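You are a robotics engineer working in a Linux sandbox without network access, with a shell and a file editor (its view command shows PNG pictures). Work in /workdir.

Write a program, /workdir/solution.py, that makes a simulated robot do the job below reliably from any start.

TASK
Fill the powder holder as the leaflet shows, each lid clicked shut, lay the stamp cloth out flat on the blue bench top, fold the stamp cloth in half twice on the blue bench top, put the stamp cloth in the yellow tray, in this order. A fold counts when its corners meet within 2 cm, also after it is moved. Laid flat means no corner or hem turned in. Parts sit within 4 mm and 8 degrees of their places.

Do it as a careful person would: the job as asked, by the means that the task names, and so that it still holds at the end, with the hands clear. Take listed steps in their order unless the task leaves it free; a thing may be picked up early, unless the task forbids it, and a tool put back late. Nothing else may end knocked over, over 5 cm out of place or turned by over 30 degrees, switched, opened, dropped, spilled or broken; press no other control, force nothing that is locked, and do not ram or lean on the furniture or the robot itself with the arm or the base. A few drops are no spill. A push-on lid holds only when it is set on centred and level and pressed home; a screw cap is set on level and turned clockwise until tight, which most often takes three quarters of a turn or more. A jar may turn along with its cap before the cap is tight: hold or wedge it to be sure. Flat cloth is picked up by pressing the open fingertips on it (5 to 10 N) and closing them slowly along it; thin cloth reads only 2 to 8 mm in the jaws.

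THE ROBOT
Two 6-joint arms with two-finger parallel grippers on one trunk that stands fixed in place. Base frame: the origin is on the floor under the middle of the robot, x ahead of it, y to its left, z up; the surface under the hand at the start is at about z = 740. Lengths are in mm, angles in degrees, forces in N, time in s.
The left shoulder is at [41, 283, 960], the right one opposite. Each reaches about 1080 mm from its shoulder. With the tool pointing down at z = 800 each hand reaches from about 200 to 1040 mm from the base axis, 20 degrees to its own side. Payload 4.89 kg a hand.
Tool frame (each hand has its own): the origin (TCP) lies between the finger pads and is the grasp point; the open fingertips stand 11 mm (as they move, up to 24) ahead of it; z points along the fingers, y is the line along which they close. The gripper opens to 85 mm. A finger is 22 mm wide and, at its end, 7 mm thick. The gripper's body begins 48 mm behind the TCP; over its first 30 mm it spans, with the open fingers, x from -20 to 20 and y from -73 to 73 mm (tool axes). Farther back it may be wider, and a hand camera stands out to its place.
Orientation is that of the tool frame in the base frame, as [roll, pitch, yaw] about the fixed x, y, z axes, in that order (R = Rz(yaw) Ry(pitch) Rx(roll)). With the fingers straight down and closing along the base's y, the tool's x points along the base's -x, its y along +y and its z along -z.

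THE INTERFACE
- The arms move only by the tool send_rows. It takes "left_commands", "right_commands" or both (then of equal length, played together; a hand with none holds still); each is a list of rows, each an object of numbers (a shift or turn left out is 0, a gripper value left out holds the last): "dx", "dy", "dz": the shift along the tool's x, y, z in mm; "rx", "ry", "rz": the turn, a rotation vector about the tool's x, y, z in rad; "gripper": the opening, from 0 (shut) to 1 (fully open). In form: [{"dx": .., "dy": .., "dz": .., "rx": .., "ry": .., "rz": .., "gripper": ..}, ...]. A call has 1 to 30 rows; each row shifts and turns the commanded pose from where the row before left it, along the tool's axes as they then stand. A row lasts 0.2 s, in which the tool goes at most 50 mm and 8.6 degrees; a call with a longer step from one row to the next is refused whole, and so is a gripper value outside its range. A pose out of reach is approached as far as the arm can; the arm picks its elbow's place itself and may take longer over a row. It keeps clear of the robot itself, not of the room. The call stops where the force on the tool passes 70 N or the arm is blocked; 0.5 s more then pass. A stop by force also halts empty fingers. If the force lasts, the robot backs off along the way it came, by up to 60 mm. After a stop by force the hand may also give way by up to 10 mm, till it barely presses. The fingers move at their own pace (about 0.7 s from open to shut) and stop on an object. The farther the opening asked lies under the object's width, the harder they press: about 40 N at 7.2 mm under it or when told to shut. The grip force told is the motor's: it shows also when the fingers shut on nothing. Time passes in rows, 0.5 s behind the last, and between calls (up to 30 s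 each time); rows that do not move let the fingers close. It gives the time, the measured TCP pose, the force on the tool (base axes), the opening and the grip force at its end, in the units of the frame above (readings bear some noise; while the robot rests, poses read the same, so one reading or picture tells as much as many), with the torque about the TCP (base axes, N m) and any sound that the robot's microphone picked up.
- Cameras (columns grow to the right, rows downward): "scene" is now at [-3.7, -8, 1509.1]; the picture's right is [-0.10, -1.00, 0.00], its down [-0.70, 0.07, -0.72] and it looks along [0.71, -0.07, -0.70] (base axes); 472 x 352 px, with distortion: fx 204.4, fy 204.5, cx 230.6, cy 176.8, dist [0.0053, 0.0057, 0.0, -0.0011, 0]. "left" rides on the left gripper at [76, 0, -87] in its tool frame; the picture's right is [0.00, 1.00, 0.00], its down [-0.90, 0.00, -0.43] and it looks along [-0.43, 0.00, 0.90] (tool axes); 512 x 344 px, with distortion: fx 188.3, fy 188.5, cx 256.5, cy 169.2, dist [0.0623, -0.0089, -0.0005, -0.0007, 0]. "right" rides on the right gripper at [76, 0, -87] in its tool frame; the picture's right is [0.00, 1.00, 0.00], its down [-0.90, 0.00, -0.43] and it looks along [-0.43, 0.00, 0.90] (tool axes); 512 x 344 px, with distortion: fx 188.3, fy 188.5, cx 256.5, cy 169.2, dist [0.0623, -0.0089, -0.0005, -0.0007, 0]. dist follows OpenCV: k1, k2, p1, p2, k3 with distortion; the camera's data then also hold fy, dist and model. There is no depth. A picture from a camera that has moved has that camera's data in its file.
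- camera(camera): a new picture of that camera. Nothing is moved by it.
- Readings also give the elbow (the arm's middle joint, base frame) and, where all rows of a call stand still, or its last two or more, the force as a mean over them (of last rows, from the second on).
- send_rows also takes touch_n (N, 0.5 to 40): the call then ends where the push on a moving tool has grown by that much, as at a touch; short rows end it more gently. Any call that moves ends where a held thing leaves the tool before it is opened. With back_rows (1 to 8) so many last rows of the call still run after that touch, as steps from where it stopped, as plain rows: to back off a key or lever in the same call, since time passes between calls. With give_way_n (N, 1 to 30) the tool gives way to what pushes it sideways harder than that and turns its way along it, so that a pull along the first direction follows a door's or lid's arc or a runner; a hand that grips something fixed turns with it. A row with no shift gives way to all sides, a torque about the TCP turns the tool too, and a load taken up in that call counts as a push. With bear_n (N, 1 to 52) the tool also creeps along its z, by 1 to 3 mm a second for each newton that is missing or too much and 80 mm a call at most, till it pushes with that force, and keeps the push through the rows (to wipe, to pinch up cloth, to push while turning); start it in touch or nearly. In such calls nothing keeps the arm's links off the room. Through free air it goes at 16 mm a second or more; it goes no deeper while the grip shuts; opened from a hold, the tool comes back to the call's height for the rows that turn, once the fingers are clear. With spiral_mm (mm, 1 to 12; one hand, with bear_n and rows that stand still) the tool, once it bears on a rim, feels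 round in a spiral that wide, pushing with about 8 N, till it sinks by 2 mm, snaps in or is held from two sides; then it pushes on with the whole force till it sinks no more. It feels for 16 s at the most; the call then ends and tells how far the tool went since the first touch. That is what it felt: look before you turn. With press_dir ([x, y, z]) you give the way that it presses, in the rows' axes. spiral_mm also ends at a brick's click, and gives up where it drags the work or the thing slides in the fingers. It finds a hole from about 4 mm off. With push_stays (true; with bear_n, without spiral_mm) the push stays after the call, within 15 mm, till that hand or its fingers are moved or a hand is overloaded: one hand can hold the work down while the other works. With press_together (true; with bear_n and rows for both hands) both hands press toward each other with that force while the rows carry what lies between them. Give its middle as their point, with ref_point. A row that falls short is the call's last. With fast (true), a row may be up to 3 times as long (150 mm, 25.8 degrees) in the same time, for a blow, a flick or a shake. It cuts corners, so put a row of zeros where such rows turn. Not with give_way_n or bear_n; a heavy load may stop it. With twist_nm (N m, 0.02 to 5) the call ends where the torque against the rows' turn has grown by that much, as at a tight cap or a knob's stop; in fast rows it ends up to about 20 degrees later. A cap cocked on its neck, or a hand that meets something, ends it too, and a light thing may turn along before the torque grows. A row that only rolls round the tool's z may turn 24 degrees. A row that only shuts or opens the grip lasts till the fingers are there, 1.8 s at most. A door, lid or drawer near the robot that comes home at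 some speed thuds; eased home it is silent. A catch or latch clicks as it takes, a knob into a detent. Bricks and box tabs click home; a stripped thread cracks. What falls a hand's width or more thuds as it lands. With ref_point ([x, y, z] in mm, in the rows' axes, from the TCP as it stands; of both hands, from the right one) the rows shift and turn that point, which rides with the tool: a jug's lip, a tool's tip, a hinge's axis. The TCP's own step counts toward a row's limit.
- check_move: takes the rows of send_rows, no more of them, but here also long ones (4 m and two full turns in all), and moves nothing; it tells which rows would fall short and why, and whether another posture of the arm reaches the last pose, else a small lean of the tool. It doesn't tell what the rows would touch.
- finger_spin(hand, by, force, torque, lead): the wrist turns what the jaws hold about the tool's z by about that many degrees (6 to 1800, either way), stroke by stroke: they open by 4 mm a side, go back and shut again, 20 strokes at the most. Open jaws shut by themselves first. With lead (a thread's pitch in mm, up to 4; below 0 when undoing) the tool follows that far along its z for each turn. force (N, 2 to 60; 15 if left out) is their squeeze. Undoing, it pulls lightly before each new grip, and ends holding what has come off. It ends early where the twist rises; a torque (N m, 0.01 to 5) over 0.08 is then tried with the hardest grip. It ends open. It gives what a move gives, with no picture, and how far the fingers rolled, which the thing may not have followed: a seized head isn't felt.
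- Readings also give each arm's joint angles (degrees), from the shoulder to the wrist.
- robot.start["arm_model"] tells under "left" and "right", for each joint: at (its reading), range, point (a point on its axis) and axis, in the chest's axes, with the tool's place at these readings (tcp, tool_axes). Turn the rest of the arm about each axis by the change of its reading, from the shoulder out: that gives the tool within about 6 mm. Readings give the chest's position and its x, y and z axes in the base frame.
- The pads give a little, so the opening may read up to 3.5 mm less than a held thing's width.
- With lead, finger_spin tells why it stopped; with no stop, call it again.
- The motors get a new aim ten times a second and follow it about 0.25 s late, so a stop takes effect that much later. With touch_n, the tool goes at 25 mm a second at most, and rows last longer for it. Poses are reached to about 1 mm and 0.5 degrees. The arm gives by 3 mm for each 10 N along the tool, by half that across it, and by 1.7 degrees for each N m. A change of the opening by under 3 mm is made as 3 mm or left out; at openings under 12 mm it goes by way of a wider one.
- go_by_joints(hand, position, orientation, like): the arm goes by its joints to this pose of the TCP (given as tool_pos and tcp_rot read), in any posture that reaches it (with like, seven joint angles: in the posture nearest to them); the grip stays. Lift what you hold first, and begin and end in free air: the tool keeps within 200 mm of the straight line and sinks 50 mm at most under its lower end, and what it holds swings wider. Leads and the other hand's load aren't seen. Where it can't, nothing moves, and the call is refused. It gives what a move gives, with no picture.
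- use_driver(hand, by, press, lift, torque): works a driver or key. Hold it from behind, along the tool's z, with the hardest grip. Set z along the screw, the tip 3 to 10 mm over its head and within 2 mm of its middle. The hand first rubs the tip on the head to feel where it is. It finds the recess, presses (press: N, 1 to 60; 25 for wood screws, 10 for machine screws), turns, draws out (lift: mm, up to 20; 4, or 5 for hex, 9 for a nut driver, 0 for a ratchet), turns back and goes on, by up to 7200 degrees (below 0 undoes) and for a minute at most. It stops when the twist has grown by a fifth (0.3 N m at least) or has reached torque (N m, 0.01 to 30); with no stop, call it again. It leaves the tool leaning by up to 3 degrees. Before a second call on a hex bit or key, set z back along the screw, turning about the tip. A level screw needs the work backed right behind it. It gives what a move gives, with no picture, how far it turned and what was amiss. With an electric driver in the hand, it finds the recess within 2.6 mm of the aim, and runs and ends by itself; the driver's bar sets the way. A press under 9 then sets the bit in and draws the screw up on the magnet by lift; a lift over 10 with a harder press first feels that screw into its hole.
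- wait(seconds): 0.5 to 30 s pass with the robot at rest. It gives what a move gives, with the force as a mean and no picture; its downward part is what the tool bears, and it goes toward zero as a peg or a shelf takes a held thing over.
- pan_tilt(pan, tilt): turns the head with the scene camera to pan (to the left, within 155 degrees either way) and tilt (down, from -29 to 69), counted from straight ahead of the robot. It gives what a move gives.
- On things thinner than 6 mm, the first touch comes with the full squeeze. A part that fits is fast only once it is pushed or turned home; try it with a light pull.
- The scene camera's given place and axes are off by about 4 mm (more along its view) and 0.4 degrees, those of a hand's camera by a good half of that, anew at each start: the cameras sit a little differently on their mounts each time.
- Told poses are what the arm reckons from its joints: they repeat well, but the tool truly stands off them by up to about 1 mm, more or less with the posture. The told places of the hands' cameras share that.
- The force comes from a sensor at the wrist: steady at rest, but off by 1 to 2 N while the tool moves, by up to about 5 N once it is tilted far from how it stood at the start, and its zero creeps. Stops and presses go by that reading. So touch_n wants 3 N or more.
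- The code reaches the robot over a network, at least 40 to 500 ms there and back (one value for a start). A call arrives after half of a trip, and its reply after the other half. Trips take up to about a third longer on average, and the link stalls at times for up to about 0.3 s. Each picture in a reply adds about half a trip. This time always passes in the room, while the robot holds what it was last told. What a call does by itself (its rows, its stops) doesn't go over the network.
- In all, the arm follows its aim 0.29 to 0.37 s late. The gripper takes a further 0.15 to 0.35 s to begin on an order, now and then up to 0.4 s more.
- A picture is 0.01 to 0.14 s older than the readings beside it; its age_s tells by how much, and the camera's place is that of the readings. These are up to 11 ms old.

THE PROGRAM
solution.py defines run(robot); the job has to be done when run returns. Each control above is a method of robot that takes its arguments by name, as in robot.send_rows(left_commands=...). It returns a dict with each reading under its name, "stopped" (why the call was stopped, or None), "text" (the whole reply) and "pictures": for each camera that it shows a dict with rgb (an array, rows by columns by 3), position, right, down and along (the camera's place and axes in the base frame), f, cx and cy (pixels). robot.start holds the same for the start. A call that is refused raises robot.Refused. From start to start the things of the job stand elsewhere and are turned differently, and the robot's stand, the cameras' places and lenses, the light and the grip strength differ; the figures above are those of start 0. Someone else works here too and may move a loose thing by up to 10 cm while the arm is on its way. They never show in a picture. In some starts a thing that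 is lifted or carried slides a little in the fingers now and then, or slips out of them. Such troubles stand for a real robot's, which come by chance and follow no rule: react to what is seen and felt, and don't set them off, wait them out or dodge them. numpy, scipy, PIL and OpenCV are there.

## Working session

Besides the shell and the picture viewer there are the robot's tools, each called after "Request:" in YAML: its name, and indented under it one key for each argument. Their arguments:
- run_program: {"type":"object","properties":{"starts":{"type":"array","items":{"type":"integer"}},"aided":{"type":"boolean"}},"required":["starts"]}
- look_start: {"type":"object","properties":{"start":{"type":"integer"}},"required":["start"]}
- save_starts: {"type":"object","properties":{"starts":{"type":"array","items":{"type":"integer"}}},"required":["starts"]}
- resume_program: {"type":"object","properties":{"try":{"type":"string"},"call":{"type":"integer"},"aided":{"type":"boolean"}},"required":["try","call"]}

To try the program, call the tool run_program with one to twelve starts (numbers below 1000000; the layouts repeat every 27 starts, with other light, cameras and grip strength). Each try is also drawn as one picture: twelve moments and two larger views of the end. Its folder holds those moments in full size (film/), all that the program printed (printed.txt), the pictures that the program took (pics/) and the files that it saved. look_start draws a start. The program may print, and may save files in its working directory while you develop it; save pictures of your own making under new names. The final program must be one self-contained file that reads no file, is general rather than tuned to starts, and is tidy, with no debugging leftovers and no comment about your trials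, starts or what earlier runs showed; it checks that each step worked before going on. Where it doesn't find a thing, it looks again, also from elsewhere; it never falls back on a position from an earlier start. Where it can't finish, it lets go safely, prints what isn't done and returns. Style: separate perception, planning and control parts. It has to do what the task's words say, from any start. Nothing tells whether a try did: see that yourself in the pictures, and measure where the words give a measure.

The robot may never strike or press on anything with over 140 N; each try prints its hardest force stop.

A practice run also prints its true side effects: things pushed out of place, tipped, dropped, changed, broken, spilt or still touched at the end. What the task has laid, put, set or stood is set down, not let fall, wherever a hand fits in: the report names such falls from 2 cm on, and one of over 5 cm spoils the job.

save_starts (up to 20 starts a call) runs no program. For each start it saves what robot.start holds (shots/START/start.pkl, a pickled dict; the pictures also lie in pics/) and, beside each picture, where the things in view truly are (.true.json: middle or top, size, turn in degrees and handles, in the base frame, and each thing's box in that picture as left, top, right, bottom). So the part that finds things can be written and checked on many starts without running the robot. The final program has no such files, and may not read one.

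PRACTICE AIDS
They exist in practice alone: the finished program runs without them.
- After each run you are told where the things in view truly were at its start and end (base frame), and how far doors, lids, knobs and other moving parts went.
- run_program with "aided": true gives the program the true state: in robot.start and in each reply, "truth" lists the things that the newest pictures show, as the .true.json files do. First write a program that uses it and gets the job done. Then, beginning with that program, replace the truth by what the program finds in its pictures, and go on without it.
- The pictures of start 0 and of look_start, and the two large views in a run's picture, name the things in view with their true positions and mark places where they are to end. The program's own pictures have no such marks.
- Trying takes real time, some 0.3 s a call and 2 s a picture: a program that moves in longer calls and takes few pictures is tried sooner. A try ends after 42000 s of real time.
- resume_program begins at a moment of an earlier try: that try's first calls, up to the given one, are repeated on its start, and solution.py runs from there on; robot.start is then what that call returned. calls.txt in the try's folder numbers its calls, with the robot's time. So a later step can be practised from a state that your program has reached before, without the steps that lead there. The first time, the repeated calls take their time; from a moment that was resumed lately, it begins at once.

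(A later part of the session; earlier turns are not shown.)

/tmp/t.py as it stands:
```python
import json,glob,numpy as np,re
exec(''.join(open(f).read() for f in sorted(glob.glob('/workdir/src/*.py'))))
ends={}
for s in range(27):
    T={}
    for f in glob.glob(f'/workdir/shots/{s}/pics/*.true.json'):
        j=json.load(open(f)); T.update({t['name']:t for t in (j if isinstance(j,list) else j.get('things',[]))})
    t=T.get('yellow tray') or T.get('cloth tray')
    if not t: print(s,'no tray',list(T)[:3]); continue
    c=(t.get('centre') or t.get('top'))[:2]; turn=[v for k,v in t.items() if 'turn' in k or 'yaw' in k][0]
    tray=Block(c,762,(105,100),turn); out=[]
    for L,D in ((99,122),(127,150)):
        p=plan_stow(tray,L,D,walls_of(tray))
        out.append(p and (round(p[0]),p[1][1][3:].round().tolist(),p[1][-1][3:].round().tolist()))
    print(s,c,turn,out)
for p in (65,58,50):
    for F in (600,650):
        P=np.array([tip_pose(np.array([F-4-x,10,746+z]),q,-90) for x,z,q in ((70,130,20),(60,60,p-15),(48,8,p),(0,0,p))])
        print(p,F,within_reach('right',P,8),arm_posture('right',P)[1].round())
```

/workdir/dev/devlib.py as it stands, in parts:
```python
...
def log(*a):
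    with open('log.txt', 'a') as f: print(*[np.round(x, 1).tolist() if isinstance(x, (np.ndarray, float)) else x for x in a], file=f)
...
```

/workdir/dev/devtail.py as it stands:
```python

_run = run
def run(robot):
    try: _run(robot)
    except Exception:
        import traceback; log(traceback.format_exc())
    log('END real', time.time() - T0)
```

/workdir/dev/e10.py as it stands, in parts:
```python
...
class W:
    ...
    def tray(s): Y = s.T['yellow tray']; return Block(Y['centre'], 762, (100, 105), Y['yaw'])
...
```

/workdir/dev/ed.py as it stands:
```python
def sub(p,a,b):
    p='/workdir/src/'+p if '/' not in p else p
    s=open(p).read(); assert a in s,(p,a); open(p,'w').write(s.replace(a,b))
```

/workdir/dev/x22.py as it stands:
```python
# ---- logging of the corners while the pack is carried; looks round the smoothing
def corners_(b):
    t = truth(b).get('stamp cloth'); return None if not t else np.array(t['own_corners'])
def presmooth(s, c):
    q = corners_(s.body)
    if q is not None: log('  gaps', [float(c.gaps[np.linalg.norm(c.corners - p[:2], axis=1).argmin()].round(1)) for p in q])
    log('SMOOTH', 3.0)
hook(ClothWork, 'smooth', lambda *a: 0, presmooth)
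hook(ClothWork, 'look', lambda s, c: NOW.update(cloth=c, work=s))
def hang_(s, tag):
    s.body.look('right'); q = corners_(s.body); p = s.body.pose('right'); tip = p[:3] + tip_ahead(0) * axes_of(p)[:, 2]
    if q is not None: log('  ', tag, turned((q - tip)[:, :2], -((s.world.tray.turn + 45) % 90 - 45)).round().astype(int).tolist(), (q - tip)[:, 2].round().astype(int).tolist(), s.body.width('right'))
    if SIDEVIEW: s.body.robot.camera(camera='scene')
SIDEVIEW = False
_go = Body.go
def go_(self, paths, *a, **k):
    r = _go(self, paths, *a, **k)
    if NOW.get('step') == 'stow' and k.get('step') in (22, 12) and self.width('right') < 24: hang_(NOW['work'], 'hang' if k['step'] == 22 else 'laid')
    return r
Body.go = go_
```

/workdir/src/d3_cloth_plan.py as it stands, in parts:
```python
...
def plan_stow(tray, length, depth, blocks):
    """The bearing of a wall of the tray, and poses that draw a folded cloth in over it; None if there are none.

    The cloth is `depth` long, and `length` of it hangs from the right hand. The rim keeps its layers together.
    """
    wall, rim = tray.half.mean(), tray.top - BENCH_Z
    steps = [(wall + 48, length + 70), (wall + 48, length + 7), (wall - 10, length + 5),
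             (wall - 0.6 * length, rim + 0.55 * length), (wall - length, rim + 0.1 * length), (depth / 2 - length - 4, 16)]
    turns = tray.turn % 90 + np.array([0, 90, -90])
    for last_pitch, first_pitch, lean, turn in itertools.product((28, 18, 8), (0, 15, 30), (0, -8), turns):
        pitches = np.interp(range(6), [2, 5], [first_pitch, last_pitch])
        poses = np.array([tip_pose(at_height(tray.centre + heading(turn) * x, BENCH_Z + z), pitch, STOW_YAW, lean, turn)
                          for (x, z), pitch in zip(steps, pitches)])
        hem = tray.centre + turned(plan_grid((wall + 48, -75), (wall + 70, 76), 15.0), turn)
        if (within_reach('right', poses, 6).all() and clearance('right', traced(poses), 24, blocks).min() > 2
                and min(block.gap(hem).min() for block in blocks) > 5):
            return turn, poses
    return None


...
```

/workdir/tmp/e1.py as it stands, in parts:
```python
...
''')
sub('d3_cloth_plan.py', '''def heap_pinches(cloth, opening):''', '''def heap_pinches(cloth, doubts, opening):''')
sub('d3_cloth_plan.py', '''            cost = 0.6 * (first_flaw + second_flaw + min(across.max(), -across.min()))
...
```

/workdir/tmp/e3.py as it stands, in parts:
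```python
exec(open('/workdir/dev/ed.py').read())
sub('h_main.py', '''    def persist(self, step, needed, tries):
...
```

```bash
cd /workdir; cat > /tmp/e.py <<'E'
exec(open('/workdir/dev/ed.py').read())
sub('d3_cloth_plan.py', """    turns = tray.turn % 90 + np.array([0, 90, -90])
    for last_pitch, first_pitch, lean, turn in itertools.product((28, 18, 8), (0, 15, 30), (0, -8), turns):""", """    turns = sorted(tray.turn % 90 + np.array([-90, 0, 90]), key=lambda turn: abs(turn - 65))[:2]
    for last_pitch, first_pitch, lean, turn in itertools.product((28, 18, 8, 0), (0, 15, 30), (0, -8, 8), turns):""")
E
python3 /tmp/e.py; python3 /tmp/t.py | sed -n '3p;5p;7p;8p;20p;24p'; sed -i 's/turned((q - tip)\[:, :2\], -((s.world.tray.turn + 45) % 90 - 45))/turned((q - tip)[:, :2], -NOW.get("turn", 0))/' dev/x22.py; cat >> dev/x22.py <<'E'
_pst = plan_stow
def plan_stow(*a):
    r = _pst(*a)
    if r: NOW['turn'] = r[0]; log('  entry', round(r[0]), 'len', round(a[1]), round(a[2]), r[1][1][3:].round(), r[1][-1][3:].round())
    return r
E
bash dev/build.sh dev/trace.py dev/trace2.py dev/dbg.py dev/x22.py;  B=1 SKIP=1 TMO=200 N=1 timeout 420 dev/dry.sh 4 & SKIP=1 TMO=200 N=1 timeout 420 dev/dry.sh 19; wait; for s in 4 19; do sed -n '/^SMOOTH/,/DONE/p' /tmp/mock/start$s/log.txt | tail -7 | cut -c1-130; done; bash dev/build.sh dev/trace.py dev/trace2.py dev/dbg.py dev/x22.py dev/x23.py
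```

```text
2 [870.0, -459.0] -67.0 [(113, [23.0, -0.0, 0.0], [23.0, -0.0, 28.0]), (113, [23.0, 8.0, 0.0], [19.0, 7.0, 28.0])]
4 [900.0, -529.0] -90.0 [(90, [0.0, -0.0, 0.0], [0.0, -0.0, 28.0]), (90, [0.0, -0.0, 0.0], [0.0, -0.0, 28.0])]
6 [891.0, -510.0] -82.0 [(98, [8.0, -0.0, 0.0], [8.0, -0.0, 28.0]), (98, [8.0, -0.0, 0.0], [8.0, -0.0, 28.0])]
7 [759.0, -415.0] -82.0 [(98, [8.0, -0.0, 0.0], [8.0, -0.0, 28.0]), (98, [8.0, -0.0, 0.0], [8.0, -0.0, 28.0])]
19 [905.0, -445.0] -65.0 [(115, [25.0, 8.0, -0.0], [21.0, 7.0, 28.0]), (115, [25.0, 8.0, -0.0], [23.0, 8.0, 18.0])]
23 [908.0, -429.0] -87.0 [(93, [3.0, -0.0, 0.0], [3.0, -0.0, 28.0]), (93, [3.0, -0.0, 0.0], [3.0, -0.0, 28.0])]
4 calls 111 pics 21 clock 264 cpu 25 placed 10
19 calls 111 pics 21 clock 260 cpu 26 placed 10
  shove [-149.0, -0.0] 0
L10 p18 t233 0.244 [147,121,147,120] g2 | 
  entry 0 len 124 147 [-90.0, -0.0, 30.0] [-90.0, 0.0, 28.0]
  take 65 [4.8] [0]
  end [195, -529, 16, -28, 4.8]
L11 p21 t264 0.230 [143,117,143,117] g2 | 
DONE
  shove [-122.0, -0.0] 0
L10 p18 t231 0.245 [148,121,148,120] g2 | 
  entry 115 len 98 121 [25.0, 8.0, 0.0] [21.0, 7.0, 28.0]
  take 65 [4.8] [0]
  end [322, -482, 16, -28, 4.8]
L11 p21 t260 0.232 [144,117,144,116] g2 | 
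DONE
```

Request:
resume_program:
  try: "019_start629"
  call: 324
  aided: true

```text
start 629: the program ran to its end; ended at 710 s after 35 calls; force stops 0; side effects: none; picture: runs/023_start629/film.png
truly, at the start (base frame, mm): powder holder middle [970.0, -98.0, 749.0], turned -76.0 degrees; champagne powder jar middle [852.0, 65.0, 757.0], turned -7.0 degrees; white powder jar middle [880.0, 365.0, 757.0], turned -24.0 degrees; teal powder jar middle [807.0, 415.0, 757.0], turned 24.0 degrees; ruby powder jar middle [882.0, 197.0, 757.0], turned 45.0 degrees; anti static dabber middle [815.0, 306.0, 776.0], turned -5.0 degrees; powder brush middle [672.0, 116.0, 776.0], turned 96.0 degrees; gold jar lid middle [758.0, 41.0, 746.0], turned 44.0 degrees; white jar lid middle [643.0, 436.0, 746.0], turned -102.0 degrees; teal jar lid middle [780.0, 244.0, 746.0], turned -105.0 degrees; red jar lid middle [752.0, 155.0, 746.0], turned -26.0 degrees; stamp cloth middle [737.0, -120.0, 758.0], its own corners [[743.0, -47.0, 741.0], [810.0, -88.0, 741.0], [792.0, -234.0, 755.0], [613.0, -163.0, 765.0]], 30% lying open; blue bench top top [869.0, -75.0, 740.0], turned -90.0 degrees; cloth tray top [891.0, -410.0, 744.0], turned -101.0 degrees; yellow tray middle [891.0, -410.0, 751.0], turned -101.0 degrees; powder leaflet middle [1039.0, 320.0, 873.0], turned -90.0 degrees
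truly, at the end (base frame, mm): powder holder middle [1015.0, -69.0, 749.0], turned -100.0 degrees; champagne powder jar middle [1045.0, 58.0, 762.0], turned -4.0 degrees; white powder jar middle [1034.0, 0.0, 762.0], turned -47.0 degrees; teal powder jar middle [1026.0, -57.0, 762.0], turned -7.0 degrees; ruby powder jar middle [1015.0, -113.0, 762.0], turned 35.0 degrees; anti static dabber middle [1006.0, -163.0, 781.0], turned -34.0 degrees; powder brush middle [998.0, -205.0, 781.0], turned 73.0 degrees; gold jar lid middle [1045.0, 58.0, 778.0], turned 53.0 degrees; white jar lid middle [1034.0, 0.0, 778.0], turned -144.0 degrees; teal jar lid middle [1026.0, -57.0, 778.0], turned -150.0 degrees; red jar lid middle [1015.0, -113.0, 778.0], turned -41.0 degrees; stamp cloth middle [888.0, -414.0, 748.0], its own corners [[828.0, -345.0, 751.0], [831.0, -347.0, 745.0], [833.0, -342.0, 745.0], [836.0, -344.0, 748.0]], 27% lying open; blue bench top top [869.0, -75.0, 740.0], turned -90.0 degrees; cloth tray top [891.0, -410.0, 744.0], turned -101.0 degrees; yellow tray middle [891.0, -410.0, 751.0], turned -101.0 degrees
L00 p7 t660 0.259 [150,123,153,124] g4 | [[232,88,7],[228,87,1],[234,85,2],[232,82,4]] open 0.27 top 19 d [7,6,4,6,6,7] e 0.5
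STOW
  shove [-138.0, -4.0] 0
L01 p9 t678 0.258 [149,123,154,125] g3 | [[96,84,6],[93,83,1],[99,80,2],[96,78,4]] open 0.26 top 19 d [5,6,4,6,6,6] e 1.0
  entry 79 len 102 124 [-11.0, -0.0, 0.0] [-11.0, 0.0, 28.0]
  take 65 [4.3] [-2]
   hang [[8, 73], [-24, 62], [-8, 62], [1, 57]] [-100, -98, -108, -104] 4.1
   laid [[98, 74], [93, 71], [98, 70], [97, 65]] [-7, -10, -9, -7] 4.1
  end [281, -452, 15, -28, 4.1]
L02 p12 t710 0.245 [151,122,145,119] g5 | [[228,-345,11],[231,-347,5],[233,-342,5],[236,-344,8]] open 0.27 top 23 d [7,5,4,8,8,6] e 1.0
RESULT True -26.0 off [1.0, -6.0]
```

```bash
cd /workdir && wc -l src/*.py && ls dev && cat dev/build.sh && cat dev/x22.py && cat dev/trace2.py
```

```text
  166 src/a_geometry.py
   88 src/b_view.py
  208 src/c1_parts_sight.py
  118 src/c2_cloth_sight.py
   63 src/c3_world.py
   64 src/d1_space.py
  210 src/d2_parts_plan.py
  191 src/d3_cloth_plan.py
  121 src/e_body.py
  229 src/f_holder.py
  323 src/g_cloth.py
   70 src/h_main.py
 1851 total
base0.py
body0.py
bot1.py
build.sh
cam0.py
cl.sh
clothlib.py
dbg.py
devlib.py
devtail.py
dry.sh
e1.py
e10.py
e2.py
e3.py
e4.py
e5.py
e6.py
e7.py
e8.py
e9.py
ed.py
f1.py
fo.sh
g_cloth_015.py.txt
g_cloth_017.py.txt
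g_cloth_018.py.txt
g_cloth_019.py.txt
kin.py
lab.py
mock0.py
mock1.py
mock2.py
mock3.py
sim.py
simcloth.py
trace.py
trace2.py
x20.py
x21.py
x22.py
x23.py
cd /workdir; cat src/*.py dev/devlib.py "$@" dev/devtail.py > solution.py
# ---- logging of the corners while the pack is carried; looks round the smoothing
def corners_(b):
    t = truth(b).get('stamp cloth'); return None if not t else np.array(t['own_corners'])
def presmooth(s, c):
    q = corners_(s.body)
    if q is not None: log('  gaps', [float(c.gaps[np.linalg.norm(c.corners - p[:2], axis=1).argmin()].round(1)) for p in q])
    log('SMOOTH', 3.0)
hook(ClothWork, 'smooth', lambda *a: 0, presmooth)
hook(ClothWork, 'look', lambda s, c: NOW.update(cloth=c, work=s))
def hang_(s, tag):
    s.body.look('right'); q = corners_(s.body); p = s.body.pose('right'); tip = p[:3] + tip_ahead(0) * axes_of(p)[:, 2]
    if q is not None: log('  ', tag, turned((q - tip)[:, :2], -NOW.get("turn", 0)).round().astype(int).tolist(), (q - tip)[:, 2].round().astype(int).tolist(), s.body.width('right'))
    if SIDEVIEW: s.body.robot.camera(camera='scene')
SIDEVIEW = False
_go = Body.go
def go_(self, paths, *a, **k):
    r = _go(self, paths, *a, **k)
    if NOW.get('step') == 'stow' and k.get('step') in (22, 12) and self.width('right') < 24: hang_(NOW['work'], 'hang' if k['step'] == 22 else 'laid')
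    return r
Body.go = go_
_pst = plan_stow
def plan_stow(*a):
    r = _pst(*a)
    if r: NOW['turn'] = r[0]; log('  entry', round(r[0]), 'len', round(a[1]), round(a[2]), r[1][1][3:].round(), r[1][-1][3:].round())
    return r
# ---- cloth tracing
def seen_(self, c):
    b = self.body; name = f'{N[0]:02d}'; N[0] += 1
    snap(b, b.view, name, c.centre); t = truth(b).get('stamp cloth'); s = ''
    if t:
        q = np.array(t['own_corners']); d = lambda i, j: int(np.linalg.norm(q[i] - q[j]))
        s = f"{(q - [TRUE['blue bench top']['top'][0] - 269, 0, 740]).astype(int).tolist()} open {t['lies_open']} top {t['top_z'] - 740:.0f} d {[d(0,1), d(1,2), d(2,3), d(3,0), d(0,2), d(1,3)]} e {self.world.front - TRUE['blue bench top']['top'][0] + 269:.1f}"
    log(f"L{name} p{len(PICS)} t{b.state['clock']:.0f} {c.spread:.3f} {c.sides.round().astype(int).tolist()} g{c.gaps.max():.0f} | {s}".replace(', ', ','))
hook(ClothWork, 'look', seen_)
hook(ClothWork, '__init__', lambda s, r, *a: log('CLOTH line', s.line, 'mounts', list(s.body.mount)))
W_ = lambda s: [s.body.width(h) for h in HANDS]
hook(ClothWork, 'take', lambda s, r, *a, **k: log('  take', r[1], [s.body.width(h) for h in r[0]], [round(s.body.force(h)[2]) for h in r[0]]))
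hook(ClothWork, 'shove', lambda s, r, c, p, g, t=0: log('  shove', np.round(np.array(g) - p), round(t)))
hook(ClothWork, 'tow', lambda s, r, c, e: r or log('  tow refused'))
hook(ClothWork, 'let_go', lambda *a: 0, lambda s, hs, *a: NOW.get('step') in ('fold', 'stow') and log('  end', *[(tip_ahead(0) * axes_of(s.body.pose(h))[:, 2] + s.body.pose(h)[:3] - [s.world.front, 0, 740]).round().astype(int).tolist() + [round(-s.body.pose(h)[5] * SIDE[h] * -1), s.body.width(h)] for h in hs]))
hook(ClothWork, 'trail', lambda s, r, y, sp, l: log('  trail', NOW.get('w'), W_(s) if np.ptp([NOW['w'], W_(s)], axis=0).max() > 1 else ''), lambda s, *a: NOW.update(w=W_(s)))
_plan_lift = plan_lift
def plan_lift(*a):
    r = _plan_lift(*a); log('  pinch', r and ({3: 'hem', 6: 'corner', 8: 'heap'}[len(r[0].swerves)], (np.round(r[0].points) - [round(a[2]), 0]).tolist(), [r[1][h][3:5].round().tolist() for h in r[1]])); return r
for n_ in ('fold', 'stow', 'lay_by_hem', 'bring_near'): hook(ClothWork, n_, lambda *a: 0, lambda *a, n_=n_: (log(n_.upper()), NOW.update(step=n_)))
_adv = ClothWork.advance
def adv(self):
    NOW.setdefault('t0', self.body.state['clock'])
    if self.body.state['clock'] - NOW['t0'] > LIMIT: raise RuntimeError('time limit')
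    r = _adv(self)
    if r: log('DONE')
    return r
ClothWork.advance = adv
LIMIT = 600
```

```bash
cd /workdir && cat src/g_cloth.py src/h_main.py
```

```text
# ======================================================================================
# Control: the cloth. It is slid about under pressing fingertips, and taken by its faces
# where it stands out over the bench's front edge; only an untidy cloth is pinched.
# ======================================================================================

SHEET_OVERHANG = 20.0  # a single layer would droop if it stood out farther
PACK_OVERHANG = 27.0
EDGE_GAP = 4.0
LAYER = 1.15
FOLD_TRIMS = (1.5, -3.0)  # a single hem that is let go falls short; a doubled one falls farther
SWEEP_HEIGHT = 3.6
LAST_PITCHES = (-20, -10, 0, 10, 20, 30)


class ClothWork:
    """Lays the cloth flat, folds it twice and puts it in the tray."""

    def __init__(self, body, world):
        self.body, self.world = body, world
        self.line = plan_line(world, self.blocks())
        self.near = world.heap.centre
        self.folds = None  # None until the cloth has lain flat
        self.open_sides = []  # the bearing of each fold's open side
        self.doubts = np.zeros(4)  # how unlikely it is that the FAR, LEFT, NEAR or RIGHT side is a whole hem
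        self.attempts = self.hem_lays = 0
        self.chance = np.random.default_rng(0)

    def blocks(self):
        world = self.world
        return [block for block in world.blocks() if block not in (world.heap, world.tray)] + walls_of(world.tray)

    def view_from_above(self, place):
        hand = 'left' if place[1] > -70 else 'right'
        pose = np.array([max(place[0] - 10, self.world.front + 85), place[1], 1040, 0, 0, 0])
        self.body.go_alone(hand, drawn_in(hand, pose), self.blocks(), OPEN)
        return self.body.look(hand)

    def look(self):
        """Looks down on the cloth, following it until it shows whole."""
        world = self.world
        for _ in range(4):
            view = self.view_from_above(self.near)
            cloth = Cloth.seen_in(view, self.near, BENCH_Z + (7 if world.tray.gap(self.near) < 0 else 2))
            if cloth is None:
                survey(self.body, world, ['cloth'])
                self.near = world.heap.centre if world.heap else self.near
                continue
            edge = find_front(view, world.front - EDGE_ROUNDING)
            world.front = world.front if edge is None else edge + EDGE_ROUNDING
            moved, self.near = np.linalg.norm(cloth.centre - self.near), cloth.centre
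            if cloth.whole or moved < 25:
                return cloth
        raise Trouble('the cloth is not to be seen')

    def layers(self, hand):
        return round(self.body.width(hand) / LAYER)

    def touch_down(self, poses, opening):
        """Brings the fingertips to just over the bench, from where they bear down."""
        goals = {hand: self.body.parked(hand) for hand in HANDS} | {h: shifted(pose, dz=75) for h, pose in poses.items()}
        self.body.travel(goals, self.blocks(), opening, 835)
        self.body.go({h: [shifted(pose, dz=z) for z in (45, 22, 11, 6)] for h, pose in poses.items()}, step=32)

    def rise(self, hands):
        self.body.go({hand: [drawn_in(hand, shifted(self.body.pose(hand), dz=z)) for z in (12, 24, 40, 80)] for hand in hands})

    def shove(self, cloth, point, goal, turn=0.0):
        """Slides and turns the whole cloth under one hand so that `point` comes to `goal`."""
        inside = np.array([self.world.front + 48, -np.inf])
        end = np.maximum(goal + turned(np.maximum(cloth.centre, inside) - point, turn), inside)
        opening = 70 if cloth.spread > 0.4 else 50
        plan = plan_shove(point + turned(end - goal, -turn), end, turn, opening, self.blocks())
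        if plan is None:
            raise Trouble('the cloth is out of reach')
        hand, poses = plan
        self.touch_down({hand: poses[0]}, opening)
        self.body.grip([hand], before=3, bear_n=5)
        self.body.go({hand: self.body.pose(hand) + poses[1] - poses[0]}, step=10, swing=7, bear_n=5)
        self.rise([hand])
        self.near = goal + turned(cloth.centre - point, turn)
        self.open_sides = [way + turn for way in self.open_sides]

    def smooth(self, cloth):
        """Sweeps a fingertip out over each corner, just above the cloth, which lays it down if it stands up."""
        for corner in cloth.corners:
            way = unit(corner - cloth.centre)
            plan = plan_shove(corner - 40 * way, corner + 4 * way, 0, 0, self.blocks())
            if plan is not None:
                hand, poses = plan
                self.touch_down({hand: poses[0]}, 0)
                self.body.go({hand: [shifted(pose, dz=SWEEP_HEIGHT) for pose in poses]}, step=10)
                self.rise([hand])

    def tow(self, cloth, ends):
        """Draws a single layer by the ends of a hem until that stands out over the edge; tells whether it could."""
        body = self.body
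        goal = np.array([self.world.front - SHEET_OVERHANG, np.clip(ends[:, 1].mean(), self.line - 50, self.line + 50)])
        plan = plan_tow(ends, goal, self.blocks())
        if plan is None:
            return False
        self.touch_down(plan[0], 0)
        body.grip(HANDS, before=3, bear_n=4)
        starts = {hand: body.pose(hand) for hand in HANDS}
        goals = {hand: shifted(pose, dz=starts[hand][2] - pose[2]) for hand, pose in plan[1].items()}
        body.go(swing(starts, goals, 4), step=8, swing=5, bear_n=4)
        self.rise(HANDS)
        self.near = goal + [np.linalg.norm(cloth.centre - ends.mean(0)), 0]
        return True

    def offer(self, cloth, side):
        """Slides that side squarely over the front edge; gives its ends and those of the opposite side, left first."""
        edge = self.world.front - (PACK_OVERHANG if self.folds else SHEET_OVERHANG)
        near, depths = cloth.side(side), cloth.sides[[side - 1, (side + 1) % 4]]
        for tolerance in (6, 7.5, 9):
            if self.folds or not self.tow(cloth, near):
                self.shove(cloth, near.mean(0), np.array([edge, self.line]), wrap(-90 - bearing(near[1] - near[0])))
            cloth = self.look()
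            near, far = cloth.hanging_side(depths, self.folds > 0)
            if np.abs(near[:, 0] - edge).max() < tolerance:
                return near, far
        raise Trouble('the cloth does not slide to the edge')

    def take(self, places, splay=0.0, height=2.0, yaws=FACE_YAW):
        """Grips the overhanging cloth by its faces at these y; gives the fingertips' points and their pitch."""
        body = self.body
        tips = {hand: np.array([self.world.front - EDGE_GAP, y, BENCH_Z + height]) for hand, y in places.items()}

        def way_in(hand, pitch):
            steps = ((70, 130, 20), (60, 60, pitch - 15), (48, 8, pitch), (24, 0, pitch), (6, 0, pitch), (0, 0, pitch))
            return np.array([tip_pose(tips[hand] + [-x, 0, z], p, yaws[hand], splay) for x, z, p in steps])

        pitch = first_reachable(tips, (65, 58, 50), way_in)
        goals = {hand: way_in(hand, pitch)[0] if hand in tips else body.parked(hand) for hand in HANDS}
        body.travel(goals, self.blocks(), 46 + 2 * height)
        body.go({hand: way_in(hand, pitch)[1:] for hand in tips}, step=40, swing=12)
        body.grip(tips, 0)
        if not all(0 < self.layers(hand) < 20 for hand in tips):
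            body.grip(tips, 40)
            body.go({hand: [shifted(body.pose(hand), dx=-45, dz=z) for z in (0, 125)] for hand in tips})
            raise Trouble('the fingers missed the cloth')
        return tips, pitch

    def let_go(self, hands, play=14):
        """Opens a little and draws the fingers off the hem, which then falls flat."""
        self.body.grip(hands, play + max(map(self.body.width, hands)))
        poses = {hand: self.body.pose(hand) for hand in hands}
        way = unit(sum(-axes_of(pose)[:, 2] for pose in poses.values()))
        self.body.go({hand: [drawn_in(hand, shifted(pose, *way * back)) for back in (12, 24, 36, 90)]
                      for hand, pose in poses.items()})

    def trail(self, yaws, span, length):
        """Lifts the cloth till it hangs by that length, and lays it down by drawing it in over the front edge."""
        body, front, far, hands = self.body, self.world.front, length + 8, list(yaws)

        def poses(hand, steps, pitch):
            y = self.line + SIDE[hand] * span / 2
            return np.array([tip_pose([front + x, y, BENCH_Z + z], pitch, yaws[hand]) for x, z in steps])

        def move(*steps, **options):
            pitch = first_reachable(hands, (0, 10, 20, 30, 40), lambda hand, pitch: poses(hand, steps, pitch))
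            arrived = body.go({hand: poses(hand, steps, pitch) for hand in hands}, **options)
            return arrived and all(self.layers(hand) for hand in hands)

        top, over_edge = max(length, 250) + 50, False
        if len(hands) == 1:
            body.go({hand: drawn_in(hand, shifted(body.pose(hand), dz=200)) for hand in hands}, step=30)
            move((45, 410), step=30)
        else:
            body.go(swing({h: body.pose(h) for h in HANDS}, {h: poses(h, [(45, 150)], 0)[0] for h in HANDS}), step=30)
            if move((45, top), step=35):
                span = min(span + 100, CLOTH_SIZE[0])
                move((45, top), step=4, touch_n=4)
                span = body.pose('left')[1] - body.pose('right')[1] - 6
                over_edge = move((-35, top - 15), (-35, 80), step=35)
        for _ in range(2):
            if move(*([(40, 45)] if over_edge else [(45, top), (110, top / 2)]), step=35):
                break
        for _ in range(2):
            if move((far - 22, 25), (far, 8), step=24):
                break
        self.near = np.array([front + 25 + length / 2, self.line])

    def lay_by_pinch(self, pinches, opening):
        """Pinches the cloth and lays it out from there; tells whether any of the pinches was within reach."""
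        body = self.body
        pinches = [pinch._replace(cost=pinch.cost + self.chance.uniform(0, 6 * self.attempts - 6)) for pinch in pinches]
        plan = plan_lift(pinches, opening, self.world.front, self.blocks())
        if plan is None:
            return False
        pinch, poses = plan
        self.touch_down(poses, opening)
        closing = [{'dx': 0.1 * (-1) ** k, 'gripper': width / OPEN}
                   for k, width in enumerate(np.arange(opening - 5, 13, -5))]
        body.send(dict.fromkeys(poses, [{'dz': 0.0}] * 4 + closing + [{'gripper': 0.0}, {'dz': 0.0}]), bear_n=7)
        holding = all(self.layers(hand) for hand in poses)
        if holding:
            turn, span = lift_of(pinch)
            body.go({hand: [shifted(body.pose(hand), dz=z) for z in (15, 35, 60)] for hand in poses})
            self.trail({hand: pose[3] + turn for hand, pose in poses.items()}, span, pinch.length)
            self.doubts, self.hem_lays = np.array([25.0, 0, -12, 0]), 0
        body.grip(poses, opening, before=3, bear_n=5)
        if holding:
            body.go({hand: wiped(hand, body.pose(hand), opening) for hand in poses}, step=6, bear_n=5)
        self.rise(poses)
        return True

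    def lay_by_hem(self, cloth, ends):
        """Takes a hem that faces the robot by its faces, and lays the cloth out from it; tells whether it could."""
        length = length_from(ends)
        if not self.tow(cloth, ends):
            return False
        self.hem_lays += 1
        self.doubts = np.array([25.0, 0, 22 * self.hem_lays - 12, 0])
        ends = self.look().overhang(self.world.front)
        if ends is None or ends[0, 1] - ends[1, 1] < 170:
            return True
        tips, pitch = self.take({hand: end[1] - 17 * SIDE[hand] for hand, end in zip(HANDS, ends)})
        self.doubts[[LEFT, RIGHT]] = [10 * min(self.body.width(hand), 3) - 20 for hand in HANDS]
        self.body.go({hand: [tip_pose(tips[hand] + [x, 0, z], share * pitch, FACE_YAW[hand])
                             for x, z, share in ((0, 25, 0.9), (20, 100, 0.4))] for hand in HANDS}, step=30)
        self.trail(FACE_YAW, tips['left'][1] - tips['right'][1], length - SHEET_OVERHANG - 1)
        self.let_go(HANDS)
        return True

    def spread_out(self, cloth):
        """Does the most promising thing toward a flat cloth."""
        if self.open_sides:
            self.doubts = np.where(np.arange(4) == quarter(self.open_sides[0]), -25.0, 25.0)
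        way = heading(self.open_sides or [self.chance.uniform(0, 360)]).sum(0)
        self.attempts += 1
        opening = self.chance.choice([36, 44, 52]) if self.attempts > 3 else 44
        hem = best_hem(cloth, self.doubts + self.chance.uniform(0, 2 * self.attempts, 4) - self.attempts)
        if cloth.overhang(self.world.front) is not None:
            return self.shove(cloth, cloth.centre, cloth.centre + [45, 0])
        if cloth.spread < 0.28 or self.attempts % 9 == 0 or self.world.tray.gap(cloth.centre) < 0:
            point, done = cloth.centre, self.lay_by_pinch(corner_pinches(cloth, way, opening), opening)
        elif hem is None:
            point, done = cloth.centre, self.lay_by_pinch(heap_pinches(cloth, self.doubts, opening), opening)
        else:
            facing, first, last = hem
            ends = cloth.outline[[first, last]]
            point, done = ends.mean(0), (facing == NEAR and not self.open_sides and self.lay_by_hem(cloth, ends)
                                         or self.lay_by_pinch(hem_pinches(cloth, first, last, opening), opening))
        if done:
            self.open_sides = []
        else:
            self.bring_near(cloth, point)

    def bring_near(self, cloth, point):
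        """Slides a point of the cloth to where both hands reach it, or turns the cloth if it is there already."""
        shift = np.array([self.world.front + 25 - cloth.outline[:, 0].min(), np.clip(self.line - point[1], -170, 170)])
        self.shove(cloth, cloth.centre, cloth.centre + shift, 0 if np.linalg.norm(shift) > 30 else 50)

    def fold(self, cloth, side):
        """Carries that side of the cloth over to the opposite one."""
        near, far = self.offer(cloth, side)
        splay = np.clip((190 - (near[0, 1] - near[1, 1])) / 5, 0, 14)
        insets = {hand: 28 if self.folds and SIDE[hand] * heading(self.open_sides[0])[1] < 0 else 18 for hand in HANDS}
        tips, pitch = self.take({hand: end[1] - insets[hand] * SIDE[hand] for hand, end in zip(HANDS, near)}, splay)
        trim = [FOLD_TRIMS[self.folds], 0]
        carries = {hand: at_height(end + (tips[hand][:2] - start) * [-1, 1] + trim, BENCH_Z + 10) - tips[hand]
                   for hand, start, end in zip(HANDS, near, far)}

        def path(hand, last_pitch):
            points = tips[hand] + FOLD_WAY[:, :1] * carries[hand] + FOLD_WAY[:, 1:] * carries[hand][0] * UP
            pitches = np.interp(FOLD_WAY[:, 0], [0, 0.45, 0.9], [pitch, max(last_pitch, 0), last_pitch])
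            return np.array([tip_pose(p, a, FACE_YAW[hand], splay) for p, a in zip(points, pitches)])

        last_pitch = first_reachable(HANDS, LAST_PITCHES, path)
        self.open_sides.append(0.0)
        self.body.go({hand: path(hand, last_pitch) for hand in HANDS}, step=18)
        self.let_go(HANDS)
        self.near = (3 * far + near).mean(0) / 4

    def sight_tray(self):
        tray = find_tray([self.view_from_above(self.world.tray.centre)], self.world.grid)
        if tray is None or tray.half.min() < 92:
            raise Trouble('the tray is not where it was')
        self.world.tray = tray

    def stow(self, cloth):
        """Takes the folded cloth by its crease and draws it into the tray, so that its corners trail flat."""
        body, hand = self.body, 'right'
        self.sight_tray()
        near, far = self.offer(cloth, cloth.side_facing(-heading(self.open_sides[1])))
        length = far[:, 0].mean() - self.world.front + EDGE_GAP
        plan = plan_stow(self.world.tray, length, (far - near)[:, 0].mean(), self.blocks())
        if plan is None:
            raise Trouble('the tray is out of reach')
        tips, pitch = self.take({hand: near[:, 1].mean()}, height=6, yaws={hand: STOW_YAW})
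        lift = [tip_pose(tips[hand] + length * np.array([x, 0, z]), pitch * (1 - x), STOW_YAW)
                for x, z in ((0.05, 0.2), (0.35, 0.55), (0.75, 0.95), (0.85, 1.6))]
        turn, poses = plan
        if body.go({hand: lift}, step=18) and body.go({hand: poses[0]}, step=22):
            body.go({hand: traced(poses, 3)[1:]}, step=12)
        self.let_go([hand], 20)
        self.near, self.open_sides = self.world.tray.centre, [way + turn for way in self.open_sides]

    def advance(self):
        """Looks how far the cloth has come and takes the next step; tells whether it lies folded in the tray."""
        cloth = self.look()
        if cloth.is_spread() and cloth.outline[:, 0].min() > self.world.front - 6:
            self.smooth(cloth)
            cloth = self.look()
        if cloth.is_flat() and (self.folds == 0 or cloth.outline[:, 0].min() > self.world.front - 6):
            self.folds, self.open_sides, self.attempts, self.hem_lays = 0, [], 0, 0
            self.fold(cloth, cloth.side_facing([-1, 0]))
        elif self.folds in (0, 1) and self.open_sides and cloth.is_folded(1):
            self.folds, self.open_sides = 1, self.open_sides[:1]
            self.fold(cloth, cloth.side_facing([-1, 0.5], (1, 3)))
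        elif len(self.open_sides) == 2 and self.folds and cloth.is_folded(2):
            self.folds = 2
            if self.world.tray.gap(cloth.outline).max() < 0:
                return True
            self.stow(cloth)
        elif cloth.is_flat():
            self.shove(cloth, cloth.centre, cloth.centre + [self.world.front + 8 - cloth.outline[:, 0].min(), 0])
        else:
            self.folds = None
            self.spread_out(cloth)
        return False


# ======================================================================================
# The job.
# ======================================================================================

class Job:
    """Takes the steps in their order, and looks over the bench anew whenever one of them goes wrong."""

    def __init__(self, robot):
        self.body, self.world = Body(robot), World()
        self.missing = THINGS
        self.cloth_steps = ['lay the cloth flat', 'fold it', 'fold it again', 'put it in the tray']

    def find(self, needed):
        """Makes sure that it is known where these things are."""
        if set(needed) & set(self.missing):
            self.body.clear_hands()
            self.missing = survey(self.body, self.world, needed)
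        absent = [name for name in needed if name in self.missing]
        if absent:
            raise Trouble(f'the {absent[0]} is not to be found')

    def persist(self, step, needed, tries):
        """Repeats a step that needs these things until it tells that its work is done; tells whether it was."""
        for _ in range(tries):
            try:
                self.find(needed)
                if step():
                    return True
            except Trouble as trouble:
                print(f'Looking again, as {trouble}.')
                self.missing = THINGS
        return False

    def parts_left(self):
        return [part for part in PARTS if part not in self.world.placed or part in self.world.unshut]

    def fill_holder(self):
        """Fills the holder and slides it out of the cloth's way; tells whether it is full."""
        world, work = self.world, HolderWork(self.body, self.world)
        self.persist(lambda: True, THINGS, 2)
        self.persist(lambda: work.slide(filling_cost(world), 0.7), ['holder'], 8)
        for part in PARTS * 2:
            if [left for left in self.parts_left() if left.hole == part.hole][:1] == [part]:
                self.persist(lambda: work.advance(part), ['holder', part.name], 7)
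        if not self.parts_left():
            self.persist(lambda: work.slide(parking_cost(world), 0.2), ['holder'], 8)
        return not self.parts_left()

    def put_cloth_away(self):
        if self.persist(lambda: True, ['cloth', 'tray'], 3):
            work = ClothWork(self.body, self.world)
            done = self.persist(work.advance, ['cloth'], 90)
            del self.cloth_steps[:4 if done else 0 if work.folds is None else work.folds + 1]

    def finish(self):
        undone = [f'{"shut" if part in LIDS else "put in"} the {part.name}' for part in self.parts_left()] + self.cloth_steps
        print(f'Not done: {", ".join(undone)}.' if undone else 'The job is done.')
        with contextlib.suppress(Trouble):
            self.body.clear_hands()


def run(robot):
    job = Job(robot)
    try:
        if job.fill_holder():
            job.put_cloth_away()
    finally:
        job.finish()
```

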